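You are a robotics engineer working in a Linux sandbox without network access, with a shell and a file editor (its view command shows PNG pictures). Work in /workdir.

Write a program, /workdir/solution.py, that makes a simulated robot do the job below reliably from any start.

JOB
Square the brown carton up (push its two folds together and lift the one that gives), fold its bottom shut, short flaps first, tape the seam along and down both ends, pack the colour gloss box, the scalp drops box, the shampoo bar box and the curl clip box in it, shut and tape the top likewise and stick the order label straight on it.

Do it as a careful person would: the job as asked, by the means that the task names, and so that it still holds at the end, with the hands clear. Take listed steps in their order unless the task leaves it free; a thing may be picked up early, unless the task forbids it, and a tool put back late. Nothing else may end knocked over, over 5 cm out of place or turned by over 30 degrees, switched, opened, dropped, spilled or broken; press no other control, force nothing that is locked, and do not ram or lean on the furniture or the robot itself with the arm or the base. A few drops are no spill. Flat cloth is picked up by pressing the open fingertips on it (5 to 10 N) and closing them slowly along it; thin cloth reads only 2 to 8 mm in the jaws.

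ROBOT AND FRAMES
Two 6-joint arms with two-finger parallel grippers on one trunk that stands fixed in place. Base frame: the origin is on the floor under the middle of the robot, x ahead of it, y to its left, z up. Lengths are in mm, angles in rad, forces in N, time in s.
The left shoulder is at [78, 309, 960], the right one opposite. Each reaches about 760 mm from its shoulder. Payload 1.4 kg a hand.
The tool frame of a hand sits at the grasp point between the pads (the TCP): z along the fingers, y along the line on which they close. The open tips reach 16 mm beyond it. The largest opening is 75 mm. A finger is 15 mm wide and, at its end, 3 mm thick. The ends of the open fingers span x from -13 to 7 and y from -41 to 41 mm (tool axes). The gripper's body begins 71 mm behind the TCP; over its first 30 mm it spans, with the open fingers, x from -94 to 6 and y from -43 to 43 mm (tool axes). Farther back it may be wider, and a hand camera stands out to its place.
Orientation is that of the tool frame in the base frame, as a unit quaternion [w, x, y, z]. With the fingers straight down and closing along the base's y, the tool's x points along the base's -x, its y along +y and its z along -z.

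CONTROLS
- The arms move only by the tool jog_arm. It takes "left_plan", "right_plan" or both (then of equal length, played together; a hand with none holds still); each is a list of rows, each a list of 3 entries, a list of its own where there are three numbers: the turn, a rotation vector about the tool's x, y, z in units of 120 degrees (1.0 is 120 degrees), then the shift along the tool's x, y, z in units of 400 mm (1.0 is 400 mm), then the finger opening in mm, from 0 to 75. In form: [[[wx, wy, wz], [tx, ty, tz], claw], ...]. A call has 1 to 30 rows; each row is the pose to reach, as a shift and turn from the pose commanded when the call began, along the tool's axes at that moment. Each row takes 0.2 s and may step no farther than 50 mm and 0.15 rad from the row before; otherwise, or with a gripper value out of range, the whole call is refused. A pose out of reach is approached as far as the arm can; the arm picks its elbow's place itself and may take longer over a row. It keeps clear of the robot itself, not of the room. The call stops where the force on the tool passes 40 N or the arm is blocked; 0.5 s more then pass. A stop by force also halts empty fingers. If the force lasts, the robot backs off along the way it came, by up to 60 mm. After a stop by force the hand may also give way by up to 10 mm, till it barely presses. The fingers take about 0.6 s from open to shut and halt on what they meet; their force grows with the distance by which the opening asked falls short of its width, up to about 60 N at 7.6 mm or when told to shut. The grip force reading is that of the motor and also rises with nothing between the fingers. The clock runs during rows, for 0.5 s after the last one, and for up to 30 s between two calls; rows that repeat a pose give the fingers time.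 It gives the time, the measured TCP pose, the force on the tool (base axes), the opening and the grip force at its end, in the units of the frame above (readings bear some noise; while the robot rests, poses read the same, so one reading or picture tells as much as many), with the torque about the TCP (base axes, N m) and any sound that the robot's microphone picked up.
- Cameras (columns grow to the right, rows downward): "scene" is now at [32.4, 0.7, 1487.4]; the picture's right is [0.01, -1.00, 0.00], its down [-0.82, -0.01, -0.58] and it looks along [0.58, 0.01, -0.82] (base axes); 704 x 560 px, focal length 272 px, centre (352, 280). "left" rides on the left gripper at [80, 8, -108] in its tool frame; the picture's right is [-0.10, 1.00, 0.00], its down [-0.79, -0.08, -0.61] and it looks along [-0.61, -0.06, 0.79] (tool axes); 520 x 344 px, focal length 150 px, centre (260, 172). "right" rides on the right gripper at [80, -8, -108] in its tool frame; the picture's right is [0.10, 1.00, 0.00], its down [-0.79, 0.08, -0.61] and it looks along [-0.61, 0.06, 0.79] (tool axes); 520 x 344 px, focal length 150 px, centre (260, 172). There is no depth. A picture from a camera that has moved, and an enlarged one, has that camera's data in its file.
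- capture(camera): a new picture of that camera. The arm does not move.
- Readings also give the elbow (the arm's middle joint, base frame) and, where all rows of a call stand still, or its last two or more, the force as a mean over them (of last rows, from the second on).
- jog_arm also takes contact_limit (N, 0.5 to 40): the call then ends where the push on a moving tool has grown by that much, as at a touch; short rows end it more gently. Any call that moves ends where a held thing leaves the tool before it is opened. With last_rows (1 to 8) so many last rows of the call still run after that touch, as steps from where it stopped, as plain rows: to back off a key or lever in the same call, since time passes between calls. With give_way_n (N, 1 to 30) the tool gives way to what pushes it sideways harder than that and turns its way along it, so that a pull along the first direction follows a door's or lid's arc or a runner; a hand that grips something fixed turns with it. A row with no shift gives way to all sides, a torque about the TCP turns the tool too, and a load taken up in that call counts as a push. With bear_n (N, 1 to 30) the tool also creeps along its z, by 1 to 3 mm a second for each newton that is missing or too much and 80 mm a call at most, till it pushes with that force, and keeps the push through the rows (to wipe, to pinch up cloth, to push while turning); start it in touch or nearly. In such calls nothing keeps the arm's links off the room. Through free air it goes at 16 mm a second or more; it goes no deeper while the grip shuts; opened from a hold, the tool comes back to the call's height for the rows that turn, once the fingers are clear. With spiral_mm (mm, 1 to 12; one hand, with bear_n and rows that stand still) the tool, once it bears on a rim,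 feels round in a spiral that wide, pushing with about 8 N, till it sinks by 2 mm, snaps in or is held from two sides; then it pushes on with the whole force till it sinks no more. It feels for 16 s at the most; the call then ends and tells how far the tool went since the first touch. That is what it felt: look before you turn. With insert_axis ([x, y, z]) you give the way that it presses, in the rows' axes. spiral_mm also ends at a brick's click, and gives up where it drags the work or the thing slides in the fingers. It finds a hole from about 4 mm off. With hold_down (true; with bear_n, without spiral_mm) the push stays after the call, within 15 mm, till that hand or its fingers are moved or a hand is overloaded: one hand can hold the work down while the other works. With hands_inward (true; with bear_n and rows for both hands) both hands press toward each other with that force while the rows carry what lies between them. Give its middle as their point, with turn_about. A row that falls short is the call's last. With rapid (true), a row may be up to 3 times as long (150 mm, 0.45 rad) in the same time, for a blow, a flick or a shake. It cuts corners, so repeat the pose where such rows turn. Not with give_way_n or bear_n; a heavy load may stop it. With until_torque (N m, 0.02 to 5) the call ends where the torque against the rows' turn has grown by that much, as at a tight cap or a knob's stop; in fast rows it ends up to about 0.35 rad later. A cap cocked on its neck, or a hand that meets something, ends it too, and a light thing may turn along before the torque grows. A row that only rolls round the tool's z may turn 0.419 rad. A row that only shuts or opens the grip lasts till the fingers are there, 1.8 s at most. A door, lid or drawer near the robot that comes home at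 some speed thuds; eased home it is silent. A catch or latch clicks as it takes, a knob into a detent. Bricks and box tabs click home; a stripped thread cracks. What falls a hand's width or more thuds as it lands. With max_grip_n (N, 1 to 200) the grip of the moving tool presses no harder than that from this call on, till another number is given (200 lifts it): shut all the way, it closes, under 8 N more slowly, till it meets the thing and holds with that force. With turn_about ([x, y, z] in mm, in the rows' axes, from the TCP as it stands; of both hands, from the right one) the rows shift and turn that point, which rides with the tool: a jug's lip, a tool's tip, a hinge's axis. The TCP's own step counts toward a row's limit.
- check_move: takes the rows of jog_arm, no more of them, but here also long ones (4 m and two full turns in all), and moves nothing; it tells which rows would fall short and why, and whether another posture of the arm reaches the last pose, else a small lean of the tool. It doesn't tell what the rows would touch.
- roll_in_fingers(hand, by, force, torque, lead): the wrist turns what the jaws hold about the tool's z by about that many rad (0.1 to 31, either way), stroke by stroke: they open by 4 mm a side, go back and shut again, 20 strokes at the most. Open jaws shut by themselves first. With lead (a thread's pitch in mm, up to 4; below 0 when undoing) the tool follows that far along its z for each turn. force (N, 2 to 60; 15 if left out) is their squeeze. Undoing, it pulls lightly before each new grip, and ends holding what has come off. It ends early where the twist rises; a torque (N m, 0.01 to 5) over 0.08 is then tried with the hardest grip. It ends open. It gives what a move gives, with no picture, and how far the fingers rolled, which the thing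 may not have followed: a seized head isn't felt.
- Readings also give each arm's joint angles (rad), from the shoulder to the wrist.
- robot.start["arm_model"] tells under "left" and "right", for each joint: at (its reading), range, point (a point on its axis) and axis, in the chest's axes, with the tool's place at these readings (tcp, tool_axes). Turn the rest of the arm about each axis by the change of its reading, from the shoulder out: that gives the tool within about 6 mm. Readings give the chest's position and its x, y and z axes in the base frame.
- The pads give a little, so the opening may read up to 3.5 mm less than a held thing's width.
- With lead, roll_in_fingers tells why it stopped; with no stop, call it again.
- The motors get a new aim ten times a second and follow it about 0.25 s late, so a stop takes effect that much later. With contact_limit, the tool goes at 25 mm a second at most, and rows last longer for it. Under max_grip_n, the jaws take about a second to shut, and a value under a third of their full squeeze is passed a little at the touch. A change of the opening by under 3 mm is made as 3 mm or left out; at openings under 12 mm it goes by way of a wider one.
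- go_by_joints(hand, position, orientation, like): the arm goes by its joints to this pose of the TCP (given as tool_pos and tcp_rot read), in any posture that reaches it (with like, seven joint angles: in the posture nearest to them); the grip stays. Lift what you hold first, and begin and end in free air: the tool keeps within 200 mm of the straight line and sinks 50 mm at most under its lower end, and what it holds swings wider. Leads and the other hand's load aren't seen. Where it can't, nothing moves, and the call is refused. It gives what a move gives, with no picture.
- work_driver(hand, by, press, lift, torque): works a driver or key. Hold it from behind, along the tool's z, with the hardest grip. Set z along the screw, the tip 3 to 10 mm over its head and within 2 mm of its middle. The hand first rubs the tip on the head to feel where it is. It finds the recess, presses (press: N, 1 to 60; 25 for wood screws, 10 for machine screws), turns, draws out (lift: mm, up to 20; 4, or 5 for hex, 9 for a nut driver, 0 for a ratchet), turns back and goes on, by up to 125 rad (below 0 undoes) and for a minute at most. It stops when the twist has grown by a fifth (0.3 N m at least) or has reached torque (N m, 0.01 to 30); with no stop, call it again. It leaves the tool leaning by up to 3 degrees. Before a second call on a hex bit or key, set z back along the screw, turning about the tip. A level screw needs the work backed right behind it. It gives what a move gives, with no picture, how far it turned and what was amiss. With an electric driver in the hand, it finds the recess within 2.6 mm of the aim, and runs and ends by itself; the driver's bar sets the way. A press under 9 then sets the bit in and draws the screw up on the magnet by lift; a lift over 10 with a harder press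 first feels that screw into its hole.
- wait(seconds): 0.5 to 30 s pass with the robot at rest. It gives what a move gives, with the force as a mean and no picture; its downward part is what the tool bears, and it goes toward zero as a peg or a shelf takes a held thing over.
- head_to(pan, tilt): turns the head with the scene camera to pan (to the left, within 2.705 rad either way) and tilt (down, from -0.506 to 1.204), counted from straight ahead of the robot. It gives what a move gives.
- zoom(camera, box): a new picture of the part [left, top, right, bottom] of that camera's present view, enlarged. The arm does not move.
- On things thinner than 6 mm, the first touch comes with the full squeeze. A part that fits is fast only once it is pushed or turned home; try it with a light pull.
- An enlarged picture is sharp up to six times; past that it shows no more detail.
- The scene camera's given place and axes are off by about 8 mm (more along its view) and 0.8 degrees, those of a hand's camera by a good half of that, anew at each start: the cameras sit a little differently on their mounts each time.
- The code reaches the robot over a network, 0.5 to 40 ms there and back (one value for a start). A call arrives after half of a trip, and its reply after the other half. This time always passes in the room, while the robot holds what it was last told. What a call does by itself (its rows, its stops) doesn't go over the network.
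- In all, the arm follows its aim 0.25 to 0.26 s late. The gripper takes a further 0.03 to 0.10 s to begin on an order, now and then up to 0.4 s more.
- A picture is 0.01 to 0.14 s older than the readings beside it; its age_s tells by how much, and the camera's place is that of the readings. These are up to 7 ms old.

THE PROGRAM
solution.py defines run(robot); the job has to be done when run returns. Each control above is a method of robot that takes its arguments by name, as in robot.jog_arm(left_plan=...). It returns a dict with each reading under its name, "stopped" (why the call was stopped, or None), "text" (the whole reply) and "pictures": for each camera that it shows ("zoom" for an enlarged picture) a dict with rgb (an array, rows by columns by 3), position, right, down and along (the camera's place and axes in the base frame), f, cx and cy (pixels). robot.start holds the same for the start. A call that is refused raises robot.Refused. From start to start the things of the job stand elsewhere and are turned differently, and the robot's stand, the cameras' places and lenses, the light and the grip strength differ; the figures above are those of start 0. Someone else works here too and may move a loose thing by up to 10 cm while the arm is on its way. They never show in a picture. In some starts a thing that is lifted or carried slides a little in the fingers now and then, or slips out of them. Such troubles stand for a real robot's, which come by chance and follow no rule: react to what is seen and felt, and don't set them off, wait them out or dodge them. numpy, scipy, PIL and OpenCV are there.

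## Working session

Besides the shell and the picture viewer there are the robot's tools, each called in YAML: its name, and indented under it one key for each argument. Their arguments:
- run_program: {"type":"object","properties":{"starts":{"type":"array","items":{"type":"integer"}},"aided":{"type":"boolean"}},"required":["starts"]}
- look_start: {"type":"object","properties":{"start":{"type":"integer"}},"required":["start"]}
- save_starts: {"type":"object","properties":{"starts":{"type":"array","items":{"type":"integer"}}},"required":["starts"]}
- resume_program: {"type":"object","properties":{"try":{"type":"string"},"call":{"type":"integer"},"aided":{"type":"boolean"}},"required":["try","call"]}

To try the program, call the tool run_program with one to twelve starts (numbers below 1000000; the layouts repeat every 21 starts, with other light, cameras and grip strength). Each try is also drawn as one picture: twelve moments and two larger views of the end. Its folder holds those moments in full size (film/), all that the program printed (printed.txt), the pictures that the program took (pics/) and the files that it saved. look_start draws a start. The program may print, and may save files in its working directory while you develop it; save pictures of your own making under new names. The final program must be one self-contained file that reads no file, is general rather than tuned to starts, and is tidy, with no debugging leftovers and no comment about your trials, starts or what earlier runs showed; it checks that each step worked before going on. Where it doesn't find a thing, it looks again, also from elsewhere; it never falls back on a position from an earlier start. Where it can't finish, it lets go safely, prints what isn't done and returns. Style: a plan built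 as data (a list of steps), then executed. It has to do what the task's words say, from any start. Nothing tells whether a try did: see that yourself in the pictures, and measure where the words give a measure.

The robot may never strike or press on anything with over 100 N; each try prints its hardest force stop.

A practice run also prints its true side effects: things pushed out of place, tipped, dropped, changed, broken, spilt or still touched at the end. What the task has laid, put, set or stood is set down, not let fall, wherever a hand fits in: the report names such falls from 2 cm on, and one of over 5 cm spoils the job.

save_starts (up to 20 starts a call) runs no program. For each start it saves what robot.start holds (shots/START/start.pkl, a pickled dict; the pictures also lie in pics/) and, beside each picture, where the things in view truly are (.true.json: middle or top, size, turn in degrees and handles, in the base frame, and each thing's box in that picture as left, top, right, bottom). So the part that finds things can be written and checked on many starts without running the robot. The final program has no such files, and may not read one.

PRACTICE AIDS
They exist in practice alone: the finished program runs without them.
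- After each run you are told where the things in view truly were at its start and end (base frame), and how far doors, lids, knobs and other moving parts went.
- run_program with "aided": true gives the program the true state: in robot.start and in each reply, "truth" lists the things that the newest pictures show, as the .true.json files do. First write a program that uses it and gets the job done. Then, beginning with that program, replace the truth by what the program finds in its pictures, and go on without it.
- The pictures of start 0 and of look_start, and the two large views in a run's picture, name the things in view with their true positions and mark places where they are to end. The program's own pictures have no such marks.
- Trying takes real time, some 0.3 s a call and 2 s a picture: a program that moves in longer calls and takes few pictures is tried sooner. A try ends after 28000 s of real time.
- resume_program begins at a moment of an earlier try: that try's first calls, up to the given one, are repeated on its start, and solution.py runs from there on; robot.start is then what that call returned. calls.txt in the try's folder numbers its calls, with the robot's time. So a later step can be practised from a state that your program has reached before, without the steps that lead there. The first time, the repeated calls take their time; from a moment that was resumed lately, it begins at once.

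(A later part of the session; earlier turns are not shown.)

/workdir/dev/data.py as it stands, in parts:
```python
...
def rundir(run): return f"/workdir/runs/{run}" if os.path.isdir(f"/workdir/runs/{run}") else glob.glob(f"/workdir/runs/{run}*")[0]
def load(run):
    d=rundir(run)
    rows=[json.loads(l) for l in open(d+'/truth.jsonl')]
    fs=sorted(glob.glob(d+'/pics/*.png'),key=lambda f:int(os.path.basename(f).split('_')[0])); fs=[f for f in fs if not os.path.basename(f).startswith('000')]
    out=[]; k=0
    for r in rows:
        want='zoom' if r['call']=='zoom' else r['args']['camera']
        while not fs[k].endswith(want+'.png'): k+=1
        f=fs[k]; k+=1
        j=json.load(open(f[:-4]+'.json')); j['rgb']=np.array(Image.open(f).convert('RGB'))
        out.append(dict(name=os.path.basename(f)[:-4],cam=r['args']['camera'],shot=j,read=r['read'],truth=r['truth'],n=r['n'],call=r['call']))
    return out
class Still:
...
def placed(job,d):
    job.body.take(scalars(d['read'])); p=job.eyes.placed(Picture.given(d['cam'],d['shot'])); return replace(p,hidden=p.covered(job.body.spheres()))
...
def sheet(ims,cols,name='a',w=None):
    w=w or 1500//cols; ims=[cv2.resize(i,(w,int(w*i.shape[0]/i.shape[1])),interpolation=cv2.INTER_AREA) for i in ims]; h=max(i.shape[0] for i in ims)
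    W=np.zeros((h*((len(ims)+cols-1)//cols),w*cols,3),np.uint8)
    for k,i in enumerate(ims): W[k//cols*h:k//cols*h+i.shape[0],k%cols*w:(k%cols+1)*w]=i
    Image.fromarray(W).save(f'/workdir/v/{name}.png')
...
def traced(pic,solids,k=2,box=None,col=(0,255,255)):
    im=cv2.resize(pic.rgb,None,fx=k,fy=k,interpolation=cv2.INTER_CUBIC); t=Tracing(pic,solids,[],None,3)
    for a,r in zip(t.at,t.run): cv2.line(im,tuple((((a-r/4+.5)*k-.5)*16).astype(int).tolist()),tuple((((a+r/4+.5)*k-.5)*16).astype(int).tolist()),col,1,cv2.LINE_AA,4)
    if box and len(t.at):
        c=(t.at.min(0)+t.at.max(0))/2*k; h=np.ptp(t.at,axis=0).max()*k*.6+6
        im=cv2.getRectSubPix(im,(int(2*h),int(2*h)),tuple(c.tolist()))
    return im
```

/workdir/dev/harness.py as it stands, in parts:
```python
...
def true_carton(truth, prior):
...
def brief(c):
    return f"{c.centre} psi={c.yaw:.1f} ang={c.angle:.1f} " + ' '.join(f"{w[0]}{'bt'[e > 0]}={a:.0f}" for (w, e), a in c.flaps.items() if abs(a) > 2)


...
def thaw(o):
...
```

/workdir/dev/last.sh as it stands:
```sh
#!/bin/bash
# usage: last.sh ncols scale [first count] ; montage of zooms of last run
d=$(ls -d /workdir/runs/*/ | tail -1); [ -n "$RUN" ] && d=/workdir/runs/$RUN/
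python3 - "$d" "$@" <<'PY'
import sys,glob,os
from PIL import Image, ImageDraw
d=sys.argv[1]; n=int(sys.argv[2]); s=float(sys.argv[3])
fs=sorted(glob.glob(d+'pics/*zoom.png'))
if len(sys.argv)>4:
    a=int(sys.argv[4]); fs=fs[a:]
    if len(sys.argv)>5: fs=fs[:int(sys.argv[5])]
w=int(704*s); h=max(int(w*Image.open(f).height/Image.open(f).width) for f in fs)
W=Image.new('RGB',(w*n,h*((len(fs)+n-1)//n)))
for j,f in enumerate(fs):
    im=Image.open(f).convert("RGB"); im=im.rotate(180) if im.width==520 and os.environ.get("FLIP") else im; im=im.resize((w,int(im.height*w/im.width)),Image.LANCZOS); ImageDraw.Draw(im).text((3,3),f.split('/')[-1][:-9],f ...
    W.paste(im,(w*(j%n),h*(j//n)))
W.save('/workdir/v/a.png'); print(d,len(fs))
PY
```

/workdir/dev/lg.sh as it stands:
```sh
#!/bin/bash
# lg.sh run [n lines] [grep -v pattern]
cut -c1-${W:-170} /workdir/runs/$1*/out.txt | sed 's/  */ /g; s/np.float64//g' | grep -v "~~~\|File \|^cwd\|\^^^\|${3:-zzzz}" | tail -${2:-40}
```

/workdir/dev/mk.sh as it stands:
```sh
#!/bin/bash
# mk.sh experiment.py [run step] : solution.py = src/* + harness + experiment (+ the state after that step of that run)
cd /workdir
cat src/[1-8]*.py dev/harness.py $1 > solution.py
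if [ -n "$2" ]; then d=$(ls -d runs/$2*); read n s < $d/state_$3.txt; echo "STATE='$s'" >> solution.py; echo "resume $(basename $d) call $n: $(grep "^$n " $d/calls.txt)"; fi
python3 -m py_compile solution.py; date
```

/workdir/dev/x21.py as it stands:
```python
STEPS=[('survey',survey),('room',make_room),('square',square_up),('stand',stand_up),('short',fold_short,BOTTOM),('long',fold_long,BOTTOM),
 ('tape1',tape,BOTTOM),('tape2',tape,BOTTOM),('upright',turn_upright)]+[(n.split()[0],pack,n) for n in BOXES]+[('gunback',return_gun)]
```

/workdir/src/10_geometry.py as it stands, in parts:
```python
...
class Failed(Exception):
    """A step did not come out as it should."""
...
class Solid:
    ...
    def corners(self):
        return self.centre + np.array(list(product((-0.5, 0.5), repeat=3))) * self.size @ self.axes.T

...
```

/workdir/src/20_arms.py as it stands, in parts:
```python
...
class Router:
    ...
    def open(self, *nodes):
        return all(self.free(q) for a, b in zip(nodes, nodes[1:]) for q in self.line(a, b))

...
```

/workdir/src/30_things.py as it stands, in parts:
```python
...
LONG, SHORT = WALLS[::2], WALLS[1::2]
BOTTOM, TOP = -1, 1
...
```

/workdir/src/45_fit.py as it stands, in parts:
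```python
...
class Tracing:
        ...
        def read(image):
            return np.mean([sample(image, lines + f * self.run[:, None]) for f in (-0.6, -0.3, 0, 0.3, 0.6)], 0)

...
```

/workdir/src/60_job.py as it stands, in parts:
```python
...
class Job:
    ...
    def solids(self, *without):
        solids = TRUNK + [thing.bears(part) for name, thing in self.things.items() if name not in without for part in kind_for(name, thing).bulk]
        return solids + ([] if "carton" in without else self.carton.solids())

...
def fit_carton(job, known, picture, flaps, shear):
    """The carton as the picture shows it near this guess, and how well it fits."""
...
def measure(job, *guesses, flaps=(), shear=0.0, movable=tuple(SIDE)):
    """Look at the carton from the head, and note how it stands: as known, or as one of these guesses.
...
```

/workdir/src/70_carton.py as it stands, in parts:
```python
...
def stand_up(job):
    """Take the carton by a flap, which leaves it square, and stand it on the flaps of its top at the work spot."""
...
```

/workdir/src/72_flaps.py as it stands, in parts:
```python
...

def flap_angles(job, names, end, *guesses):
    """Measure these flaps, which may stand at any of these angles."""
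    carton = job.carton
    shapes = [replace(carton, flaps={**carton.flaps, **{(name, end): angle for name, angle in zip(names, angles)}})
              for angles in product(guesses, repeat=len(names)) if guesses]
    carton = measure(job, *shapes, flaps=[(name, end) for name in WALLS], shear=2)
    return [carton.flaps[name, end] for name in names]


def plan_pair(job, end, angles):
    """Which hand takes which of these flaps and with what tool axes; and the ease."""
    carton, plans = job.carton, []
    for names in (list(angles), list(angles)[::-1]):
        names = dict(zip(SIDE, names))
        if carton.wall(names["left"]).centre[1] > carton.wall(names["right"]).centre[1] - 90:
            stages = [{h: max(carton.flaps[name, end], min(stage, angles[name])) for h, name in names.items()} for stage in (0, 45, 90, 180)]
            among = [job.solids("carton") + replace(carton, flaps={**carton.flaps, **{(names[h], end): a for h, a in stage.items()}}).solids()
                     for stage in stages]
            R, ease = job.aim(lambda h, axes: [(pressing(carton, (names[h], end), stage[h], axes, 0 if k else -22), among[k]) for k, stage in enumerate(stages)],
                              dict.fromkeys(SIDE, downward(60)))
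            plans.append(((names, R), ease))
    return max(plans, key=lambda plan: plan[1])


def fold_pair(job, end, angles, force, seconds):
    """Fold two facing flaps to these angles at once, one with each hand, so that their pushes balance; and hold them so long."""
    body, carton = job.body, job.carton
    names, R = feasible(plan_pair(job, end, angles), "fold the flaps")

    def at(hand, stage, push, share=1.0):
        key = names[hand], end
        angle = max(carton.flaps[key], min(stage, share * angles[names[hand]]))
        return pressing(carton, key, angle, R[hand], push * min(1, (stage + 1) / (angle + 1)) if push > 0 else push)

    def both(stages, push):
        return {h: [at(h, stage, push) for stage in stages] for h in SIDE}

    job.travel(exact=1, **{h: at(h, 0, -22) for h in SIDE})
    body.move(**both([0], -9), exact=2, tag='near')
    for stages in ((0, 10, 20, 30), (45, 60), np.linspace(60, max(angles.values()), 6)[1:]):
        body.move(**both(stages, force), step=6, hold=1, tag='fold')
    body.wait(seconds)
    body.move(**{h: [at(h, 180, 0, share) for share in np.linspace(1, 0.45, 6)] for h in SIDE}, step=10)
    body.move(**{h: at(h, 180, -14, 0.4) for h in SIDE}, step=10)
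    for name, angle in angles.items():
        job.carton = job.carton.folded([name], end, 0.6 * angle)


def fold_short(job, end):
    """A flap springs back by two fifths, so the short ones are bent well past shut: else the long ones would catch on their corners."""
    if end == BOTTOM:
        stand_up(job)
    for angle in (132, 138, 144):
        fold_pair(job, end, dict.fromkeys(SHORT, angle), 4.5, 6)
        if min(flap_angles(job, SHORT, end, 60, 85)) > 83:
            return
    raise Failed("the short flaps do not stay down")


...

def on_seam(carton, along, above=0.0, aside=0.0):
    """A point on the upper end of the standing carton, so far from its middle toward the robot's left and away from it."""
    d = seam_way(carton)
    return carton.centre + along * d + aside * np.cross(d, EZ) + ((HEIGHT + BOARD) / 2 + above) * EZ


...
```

```bash
cd /workdir; ls runs | tail -20; ls runs/064_start12; dev/lg.sh 064 30
```

```text
061_start12
061_start13
061_start3
061_start4
061_start5
061_start6
061_start7
061_start8
061_start9
062_start14
062_start15
062_start16
062_start17
062_start18
062_start19
063_start0
063_start12
063_start13
063_start8
064_start12
calls.txt
cases.txt
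film
film.png
out.txt
pics
printed.txt
solution.py
truth.jsonl
 fold #205 t=402.4 r tip=[ 439.9 -169.3 863.2] e=[-3.5 -4.4 -6. ] re=[-1.5 1.2 -0. ] w=0.0
 seen #209 [ 426.7 -104. 864. ] psi=104.2 ang=88.7 rb=84 lb=65 s=[0.61, 0.55, 0.55, 0.61, 0.61] moved=[0. 1.1] -0.2
 TRUE #209 [ 430.2 -105.3 864. ] psi=104.8 ang=87.5 rb=85 lb=84 up=[0. 0.] n=11
aim 0.19 [('l', (0.19), [-0.06, -0.58, -0.81], [-0.02, 0.81, -0.58]), ('r', (0.83), [0.0, 0.41, -0.91], [-0.0, -0.91, -0.41])]
 near #217 t=428.3 l tip=[411. -46.3 948.2] e=[ 0.3 -0.6 1.3] re=[-0.2 -0. -0.2] w=0.0
 near #217 t=428.3 r tip=[ 441.2 -153. 928.5] e=[ 0.7 -0.3 -0. ] re=[-0.1 -0.1 -0.1] w=0.0
 fold #218 t=430.1 l tip=[410.4 -50.3 931.5] e=[-1. -1. -7.1] re=[ 0.6 0.7 -0.2] w=0.0
 fold #218 t=430.1 r tip=[ 439.4 -151.8 918. ] e=[-0.7 -0.1 -1.6] re=[-0.1 0.3 0.1] w=0.0
 fold #219 t=431.2 l tip=[412.3 -48.3 932.3] e=[ 0.8 1. -6.3] re=[0.6 0.4 0.2] w=0.0
 fold #219 t=431.2 r tip=[ 438. -151. 918.4] e=[-2.1 0.7 -1.3] re=[0. 0.5 0.2] w=0.0
 fold #220 t=434.8 l tip=[405.1 -36.6 865.4] e=[-4.1 3.3 1.2] re=[1.1 1.1 0.3] w=0.0
 fold #220 t=434.8 r tip=[ 442.9 -174.4 861.6] e=[-0.9 -6.2 -2.6] re=[-1.6 0.4 -0.5] w=0.0
 seen #227 [ 426.4 -103.6 864. ] psi=104.5 ang=88.2 rb=88 lb=70 s=[0.65, 0.66, 0.65, 0.66, 0.65] moved=[-0.3 0.3] 0.2
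 TRUE #227 [ 430.2 -104.5 864. ] psi=104.8 ang=87.5 rb=89 lb=87 up=[ 0. -0.] n=11
aim 0.15 [('l', (0.33), [0.35, -0.2, -0.91], [-0.79, 0.46, -0.41]), ('r', (0.15), [0.2, 0.35, -0.91], [-0.83, -0.44, -0.35])]
 near #235 t=470.7 l tip=[411.8 -49. 943.1] e=[ 1.3 -0.4 0.7] re=[-0.2 -0.2 0.1] w=0.0
 near #235 t=470.7 r tip=[ 440.9 -151.4 924.7] e=[ 0.3 -0.5 0.6] re=[-0.1 -0.1 0. ] w=0.0
 fold #236 t=472.4 l tip=[410.3 -52.2 930.3] e=[-0.8 -0.6 -3.6] re=[0.2 0.2 0. ] w=0.0
 fold #236 t=472.4 r tip=[ 437.9 -152. 912.6] e=[-2.4 -1.3 -2.5] re=[-0.2 0.6 -0. ] w=0.0
 fold #237 t=473.6 l tip=[411. -52.3 932. ] e=[-0.1 -0.7 -1.9] re=[ 0.1 -0.1 -0.1] w=0.0
 fold #237 t=473.6 r tip=[ 438.5 -152.9 913.9] e=[-1.9 -2.2 -1.2] re=[-0.2 0.5 -0.2] w=0.0
 fold #238 t=478.0 l tip=[401.7 -29.5 857.3] e=[-5.5 5.3 -2.3] re=[1.7 0.9 0. ] w=0.0
 fold #238 t=478.0 r tip=[ 438.9 -176.6 856.1] e=[-5.9 -4.3 -3.5] re=[-1.2 1.7 -0.4] w=0.0
 seen #245 [ 428.5 -102.9 864. ] psi=104.2 ang=88.0 rb=94 lb=62 s=[0.63, 0.6, 0.63, 0.64, 0.63] moved=[2.2 0.7] -0.3
 TRUE #245 [ 432.1 -103.7 864. ] psi=104.8 ang=87.4 rb=94 lb=94 up=[-0. -0.] n=11
Traceback (most recent call last):
<run_path>.Failed: the short flaps do not stay down
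```

```bash
cd /workdir && cat dev/imp.py; cat > dev/cases.py <<'EOF'
"""Replay of recorded perception cases: for name, n, job, args, kw, shots in cases(run)"""
exec(open('/workdir/dev/data.py').read())
import base64
def cases(run, which=None):
    D = load(run)
    for line in open(rundir(run) + '/cases.txt'):
        name, n, frozen = pickle.loads(base64.b64decode(line))
        if which and name != which: continue
        job, a, k = thaw(frozen)
        yield name, n, job, a, k, [d for d in D if d['n'] > n]
EOF
cat > /tmp/t1.py <<'EOF'
exec(open('/workdir/dev/cases.py').read())
ims=[]
for name,n,job,a,k,shots in cases('064_start12','measure'):
    d=shots[0]; pic=placed(job,d)
    tc=true_carton(d['truth'],job.carton)[0]
    print(n,d['name'],brief(tc))
    if k.get('flaps'):
        c,s=fit_carton(job,replace(job.carton,flaps=tc.flaps),pic,k['flaps'],2); print('  ',brief(c),s)
        im=cv2.resize(pic.rgb,None,fx=1,fy=1).copy(); im[pic.hidden]//=2
        ims+= [im,traced(pic,c.solids())]
sheet(ims[:4],2)
EOF
OMP_NUM_THREADS=1 python3 /tmp/t1.py
```

```text
import sys,types
M=types.ModuleType('s'); sys.modules['s']=M; exec(compile(open('/workdir/solution.py').read(),'solution.py','exec'),M.__dict__)
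193 228_zoom [ 429.8 -105.7  864. ] psi=104.9 ang=87.4 
208 229_zoom [ 430.2 -105.3  864. ] psi=104.8 ang=87.5 rb=85 lb=84
   [ 426.2 -104.7  864. ] psi=104.4 ang=88.3 rb=60 lb=82 0.5609262129810493
223 245_zoom [ 430.2 -104.5  864. ] psi=104.8 ang=87.5 rb=89 lb=87
   [ 426.6 -104.   864. ] psi=104.2 ang=88.6 rb=84 lb=73 0.5860622744169449
241 265_zoom [ 432.1 -103.7  864. ] psi=104.8 ang=87.4 rb=94 lb=94
   [ 426.6 -103.5  864. ] psi=104.4 ang=88.3 rb=88 lb=82 0.5803846184089226
```

View /workdir/v/a.png

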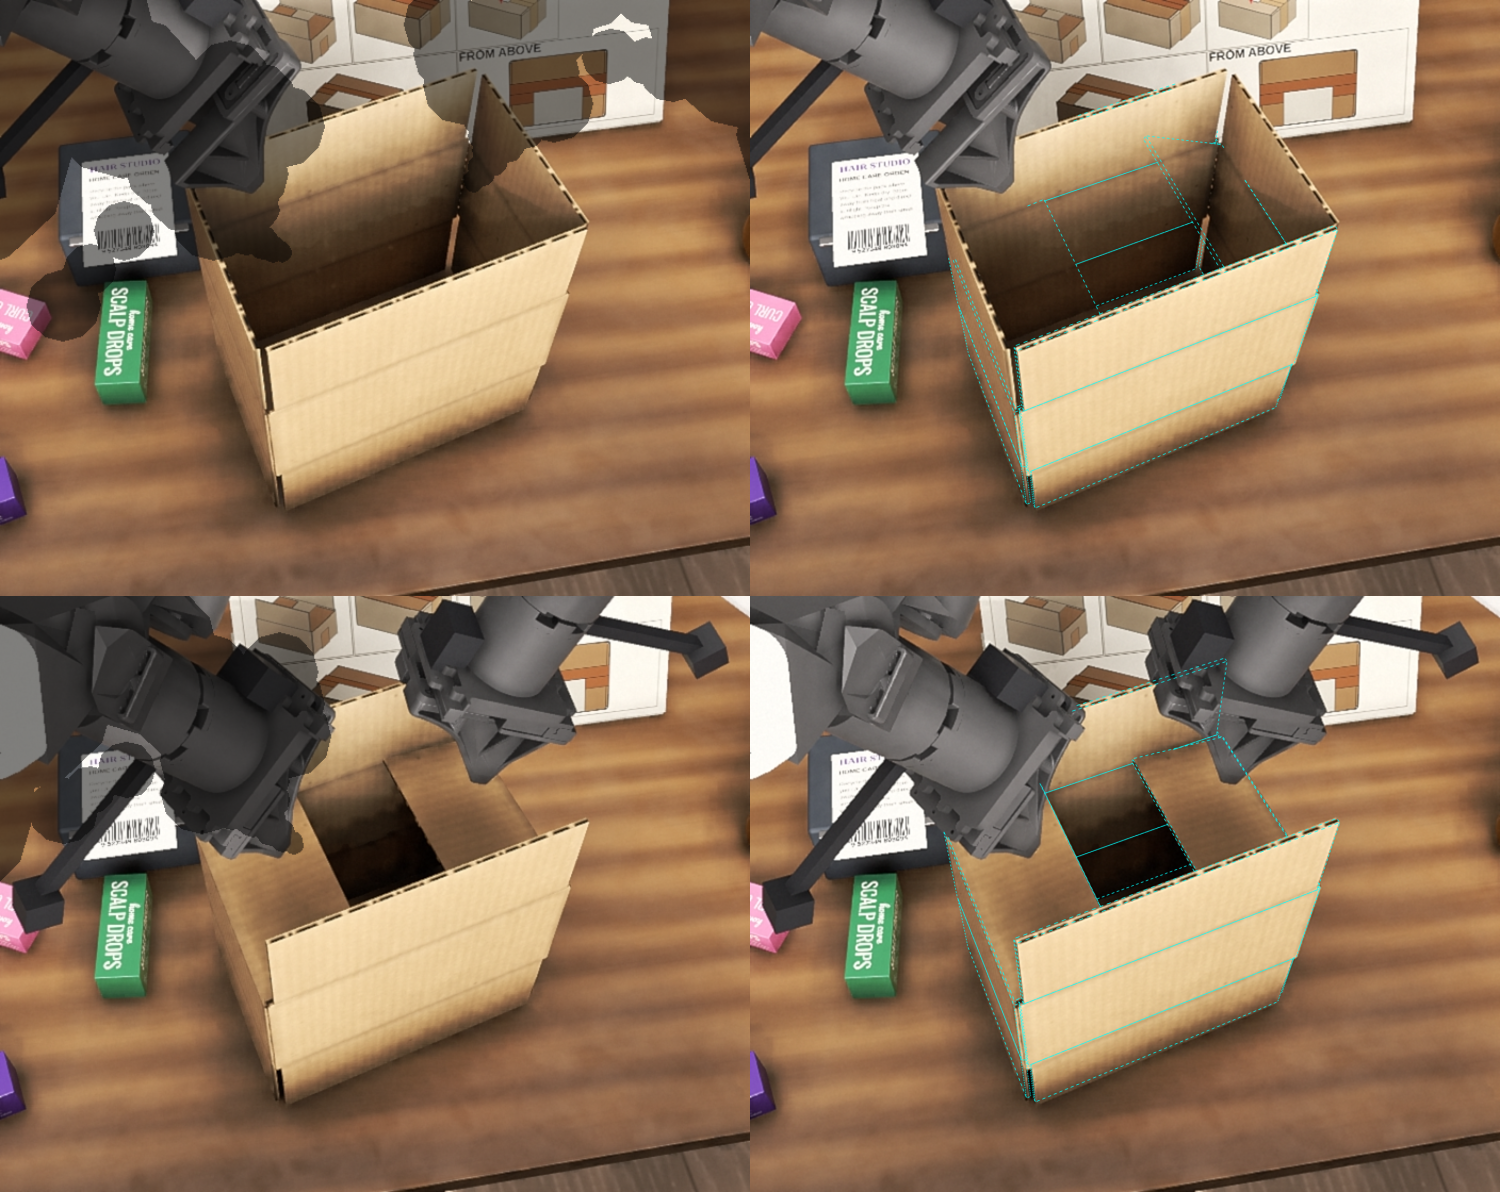

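```bash
cd /workdir && python3 - <<'EOF'
import re
s=open('dev/data.py').read()
s=s.replace("""    out=[]; k=0
    for r in rows:
        want='zoom' if r['call']=='zoom' else r['args']['camera']
        while not fs[k].endswith(want+'.png'): k+=1
        f=fs[k]; k+=1
""","""    out=[]; k=len(fs)-1
    for r in rows[::-1]:
        want='zoom' if r['call']=='zoom' else r['args']['camera']
        while not fs[k].endswith(want+'.png'): k-=1
        f=fs[k]; k-=1
""").replace("call=r['call']))\n    return out","call=r['call']))\n    return out[::-1]")
open('dev/data.py','w').write(s)
s=open('src/72_flaps.py').read()
a=s.index('def flap_angles'); b=s.index('def plan_pair')
s=s[:a]+'''def flap_angles(job, names, end, *guesses):
    """Measure these flaps, which may also stand at any of these angles; the head cannot tell a short flap's angle finely."""
    carton = job.carton
    shapes = [replace(carton, flaps={**carton.flaps, **{(name, end): angle for name, angle in zip(names, angles) if angle is not None}})
              for angles in product((None, *guesses), repeat=len(names))]
    carton = measure(job, *shapes[1:], flaps=[(name, end) for name in LONG], shear=2)
    return [carton.flaps[name, end] for name in names]


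'''+s[b:]
a=s.index('def fold_short'); b=s.index('def on_seam')
s=s[:a]+'''def fold_short(job, end, angle=138):
    """A flap springs back by two fifths, so the short ones are bent well past shut: else the long ones would catch on their corners."""
    if end == BOTTOM:
        stand_up(job)
    fold_pair(job, end, dict.fromkeys(SHORT, angle), 4.5, 6)
    if min(flap_angles(job, SHORT, end, 0)) < 60:
        raise Failed("the short flaps do not stay down")


def fold_long(job, end):
    measure(job, shear=2)
    for _ in range(2):
        fold_pair(job, end, dict.fromkeys(LONG, 90), 6, 6)
        if min(flap_angles(job, LONG, end, 15)) > 38:
            return
        fold_short(job, end, 146)
    raise Failed("the long flaps do not fold")


'''+s[b:]
s=s.replace("[name], end, 0.6 * angle)","[name], end, 0.62 * angle)")
open('src/72_flaps.py','w').write(s)
EOF
OMP_NUM_THREADS=1 python3 /tmp/t1.py; dev/mk.sh dev/x21.py 063_start12 stand
```

```text
193 229_zoom [ 429.8 -105.7  864. ] psi=104.9 ang=87.4 
208 245_zoom [ 430.2 -105.3  864. ] psi=104.8 ang=87.5 rb=85 lb=84
   [ 426.6 -103.9  864. ] psi=104.2 ang=88.9 rb=84 lb=74 0.5961970856110334
223 265_zoom [ 430.2 -104.5  864. ] psi=104.8 ang=87.5 rb=89 lb=87
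   [ 426.7 -103.5  864. ] psi=104.3 ang=88.3 rb=88 lb=78 0.6419560646618403
241 285_zoom [ 432.1 -103.7  864. ] psi=104.8 ang=87.4 rb=94 lb=94
   [ 428.5 -103.   864. ] psi=104.3 ang=88.0 rb=94 lb=93 0.6294236673076673
resume 063_start12 call 193: 193 378.4 s zoom
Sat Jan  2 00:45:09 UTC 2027
```

resume_program:
  try: "063_start12"
  call: 193
  aided: true

```text
start 12: the program ran to its end; ended at 528 s after 64 calls; force stops 0; side effects: po carton right is still touched; picture: runs/065_start12/film.png
truly, at the start (base frame, mm): brown carton middle [440.0, -145.0, 742.0], turned -90.0 degrees; colour gloss box middle [359.0, 245.0, 758.0], turned 14.0 degrees; brown carton inside top [398.0, -145.0, 818.0], turned -90.0 degrees; scalp drops box middle [491.0, 96.0, 758.0], turned 84.0 degrees; shampoo bar box middle [310.0, 81.0, 755.0], turned -53.0 degrees; curl clip box middle [533.0, 201.0, 752.0], turned -28.0 degrees; order label middle [590.0, 80.0, 815.0], turned -90.0 degrees; brown carton left bottom flap middle [358.0, -110.0, 748.0], turned to 0.0 degrees (shut 90.0, open 0.0); brown carton front bottom flap middle [354.0, -145.0, 742.0], turned to 0.0 degrees (shut 90.0, open 0.0); brown carton left wall middle [440.0, -110.0, 748.0], turned to 2.0 degrees (shut 90.0, open 0.0); brown carton back bottom flap middle [354.0, -295.0, 751.0], turned to 0.0 degrees (shut 90.0, open 0.0); brown carton left top flap middle [522.0, -110.0, 748.0], turned to 0.0 degrees (shut 90.0, open 0.0); brown carton front top flap middle [526.0, -145.0, 742.0], turned to 0.0 degrees (shut 90.0, open 0.0); brown carton back wall middle [440.0, -295.0, 751.0], turned to 178.0 degrees (shut 90.0, open 0.0); brown carton back top flap middle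 [526.0, -295.0, 751.0], turned to 0.0 degrees (shut 90.0, open 0.0); label feeder middle [616.0, 80.0, 777.0], turned -90.0 degrees
truly, at the end (base frame, mm): brown carton middle [273.0, -154.0, 864.0], turned -83.0 degrees; colour gloss box middle [359.0, 245.0, 758.0], turned 14.0 degrees; brown carton inside top [349.0, -145.0, 906.0], turned -83.0 degrees; scalp drops box middle [491.0, 96.0, 758.0], turned 84.0 degrees; shampoo bar box middle [438.0, 334.0, 755.0], turned 96.0 degrees; curl clip box middle [533.0, 201.0, 752.0], turned -28.0 degrees; order label middle [590.0, 80.0, 815.0], turned -90.0 degrees; brown carton right wall middle [362.0, -258.0, 864.0], turned to 88.5 degrees (shut 90.0, open 0.0); brown carton right bottom flap middle [359.0, -220.0, 911.0], turned to 86.2 degrees (shut 90.0, open 0.0); brown carton front bottom flap middle [285.0, -153.0, 948.0], turned to 19.7 degrees (shut 90.0, open 0.0); brown carton back bottom flap middle [420.0, -140.0, 950.0], turned to 8.9 degrees (shut 90.0, open 0.0); brown carton front top flap middle [273.0, -154.0, 778.0], turned to 1.0 degrees (shut 90.0, open 0.0); brown carton back wall middle [426.0, -140.0, 864.0], turned to 91.5 degrees (shut 90.0, open 0.0); brown carton left bottom flap middle [340.0, -74.0, 911.0], turned to 85.5 degrees (shut 90.0, open 0.0); brown carton back top flap middle [426.0, -140.0, 778.0], turned to -0.4 degrees (shut 90.0, open 0.0); brown carton left wall middle [336.0, -36.0, 864.0], turned to 88.5 degrees (shut 90.0, open 0.0)
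truly, parts that move: brown carton left bottom flap turns from 90 (shut) to 0 (open) degrees: 0 at the start, 0 to 143.9 on the way, 85.5 at the end; brown carton front bottom flap turns from 90 (shut) to 0 (open) degrees: 0 at the start, -0.4 to 36.7 on the way, 19.7 at the end; brown carton left wall turns from 90 (shut) to 0 (open) degrees: 2 at the start, 2 to 89.5 on the way, 88.5 at the end; brown carton back bottom flap turns from 90 (shut) to 0 (open) degrees: 0 at the start, -0.3 to 29.6 on the way, 8.9 at the end; brown carton left top flap turns from 90 (shut) to 0 (open) degrees: 0 at the start, 0 to 0 on the way, 0 at the end; brown carton front top flap turns from 90 (shut) to 0 (open) degrees: 0 at the start, 0 to 1.4 on the way, 1 at the end; brown carton back wall turns from 90 (shut) to 0 (open) degrees: 178 at the start, 90.5 to 178 on the way, 91.5 at the end; brown carton back top flap turns from 90 (shut) to 0 (open) degrees: 0 at the start, -1.1 to 0.5 on the way, -0.4 at the end
failed in tape1
```

```bash
cd /workdir && W=230 dev/lg.sh 065 60; dev/last.sh 3 0.7
```

```text
 seen #194 [ 426.7 -105.1 864. ] psi=104.5 ang=88.1 s=[0.63] moved=[0. 0.] 0.0
 TRUE #194 [ 429.8 -105.7 864. ] psi=104.9 ang=87.4 up=[-0. -0.] n=11
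aim 0.19 [('l', (0.19), [-0.06, -0.58, -0.81], [-0.02, 0.81, -0.58]), ('r', (0.5), [0.2, 0.35, -0.91], [-0.46, -0.79, -0.41])]
 near #202 t=393.8 l tip=[393.7 19. 969.7] e=[-2. 2.4 -1.3] re=[0.4 0.3 0. ] w=0.0
 near #202 t=393.8 r tip=[ 456.3 -226.8 968.9] e=[-1.2 -0.1 -2. ] re=[-0. 0.3 -0.1] w=0.0
 fold #203 t=396.2 l tip=[401.2 -21.9 961.4] e=[-3.4 1.6 -3.4] re=[0.4 0.9 0.1] w=0.0
 fold #203 t=396.2 r tip=[ 449.6 -187.6 964.5] e=[ 1. -1. -0.5] re=[-0.3 -0.1 0. ] w=0.0
 fold #204 t=398.2 l tip=[406.6 -45.3 939.8] e=[-3.4 2.4 -3.7] re=[0.5 1.1 0.1] w=0.0
 fold #204 t=398.2 r tip=[ 444.4 -164.2 943.7] e=[ 1.2 -1.8 0.1] re=[-0.2 -0.2 0.1] w=0.0
 fold #205 t=401.9 l tip=[400.7 -40.2 861.5] e=[-7.5 1.1 -2.8] re=[ 0.6 2. -0.2] w=0.0
 fold #205 t=401.9 r tip=[ 443.2 -173.2 864.4] e=[-1.3 -4.2 0.2] re=[-1.3 0.6 -0.3] w=0.0
 seen #209 [ 427.8 -103. 864. ] psi=104.5 ang=88.5 rb=86 lb=86 s=[0.59, 0.56, 0.53, 0.5] moved=[1.2 2. ] -0.0
 TRUE #209 [ 431.3 -104. 864. ] psi=104.9 ang=87.5 rb=86 lb=86 up=[-0. -0.] n=11
== short done #209 t=412.6 cpu=5.5
 seen #210 [ 427.6 -103.1 864. ] psi=104.7 ang=88.2 rb=86 lb=86 s=[0.59] moved=[-0.2 -0. ] 0.2
 TRUE #210 [ 431.3 -104. 864. ] psi=104.9 ang=87.5 rb=86 lb=86 up=[-0. -0.] n=11
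aim 1.0 [('l', 1.0, [0.18, -0.56, -0.81], [0.88, 0.46, -0.12]), ('r', 1.0, [0.18, 0.56, -0.81], [-0.98, 0.06, -0.18])]
aim 1.0 [('l', 1.0, [0.37, -0.64, -0.67], [-0.92, -0.14, -0.37]), ('r', 1.0, [0.2, 0.35, -0.91], [-0.52, 0.83, 0.2])]
 near #218 t=432.0 l tip=[ 338.3 -124.5 975.9] e=[-1.1 -0.8 0.8] re=[-0.3 0.2 -0.4] w=0.0
 near #218 t=432.0 r tip=[515. -83.5 974.4] e=[-0.6 -1. -0.6] re=[-0.1 0.2 0.1] w=0.0
 fold #219 t=434.4 l tip=[ 381.6 -114.4 970. ] e=[ 2.3 -1.1 0.9] re=[-0.6 -0.1 0.1] w=0.0
 fold #219 t=434.4 r tip=[478.7 -91.1 967.9] e=[ 2.6 1.7 -1.2] re=[ 0.3 -1. 0.1] w=0.0
 fold #220 t=436.4 l tip=[406.1 -86.6 921.8] e=[ 2.8 19.1 -25. ] re=[4.7 1.5 2.6] w=0.0
 fold #220 t=436.4 r tip=[ 434.3 -102.9 934.5] e=[-16.5 -3.5 -12.8] re=[-1.1 4.5 0.4] w=0.0
 fold #221 t=439.1 l tip=[403.7 -95.4 917.1] e=[-9.3 8.6 0.7] re=[0.7 3.8 0.7] w=0.0
 fold #221 t=439.1 r tip=[ 439.6 -105.8 904.4] e=[ -1.6 -3.6 -12. ] re=[-1.4 1.2 -0.2] w=0.0
 seen #228 [ 413. -116.2 864. ] psi=87.7 ang=87.2 fb=40 rb=86 bb=48 lb=86 s=[0.44, 0.36, 0.32, 0.32] moved=[-14.6 -13.2] -16.9
 TRUE #228 [ 352.5 -113. 864. ] psi=87.6 ang=89.5 fb=20 rb=86 bb=9 lb=85 up=[ 0. -0.] n=11
== long done #228 t=458.9 cpu=7.6
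 seen #229 [ 412.8 -116.3 864. ] psi=87.6 ang=87.0 fb=40 rb=86 bb=48 lb=86 s=[0.44] moved=[-0.2 -0.1] -0.1
 TRUE #229 [ 352.5 -113. 864. ] psi=87.6 ang=89.5 fb=20 rb=86 bb=9 lb=85 up=[ 0. -0.] n=11
aim 1.0 [('l', 1.0, [-0.0, -0.41, -0.91], [-0.5, -0.79, 0.35]), ('r', 1.0, [0.2, 0.35, -0.91], [-0.04, 0.94, 0.35])]
aim 1.0 [('l', 1.0, [-0.0, -0.41, -0.91], [-0.5, -0.79, 0.35]), ('r', 1.0, [0.2, 0.35, -0.91], [-0.04, 0.94, 0.35])]
 near #235 t=474.1 l tip=[423.7 7.3 885.5] e=[-0.8 -0.6 -0.5] re=[ 0.2 0.1 -0. ] w=0.0
 near #235 t=474.1 r tip=[ 399.9 -240.2 882.1] e=[-1.2 -0.2 -3.9] re=[ 0.2 0.5 -0.3] w=0.0
 confirm [ 409.9 -170.2 98.7] 0.31
 confirm [ 342.5 -158.6 98.6] 0.37
 confirm [ 315.2 -182.4 81.7] 0.29
 confirm [ 343.6 -159.4 97.8] 0.48
 confirm [ 344.2 -159.2 97.8] 0.48
 confirm [ 560.8 -246.6 64.2] 0.36
 confirm [ 630.9 -268.8 68.9] 0.35
 confirm [ 717.7 -178.1 97.1] 0.28
 confirm [ 714.3 -157.8 97.7] 0.3
 unseen [0.33]
 TRUE #257 [ 349.3 -147. 864. ] psi=96.7 ang=88.5 fb=20 rb=86 bb=9 lb=86 up=[-0. -0.] n=11
AW + 180 * (wall == "left"), 30)
 measure(job, shear=1)
 return f(job, *a, **k)
 try: c = _measure(job, *a, **k)
 kind, place = search(job, "carton", kinds, place_of(job.carton))
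 raise Failed(f"the {name} is not to be seen")
<run_path>.Failed: the carton is not to be seen

/workdir/runs/065_start12/ 10
```

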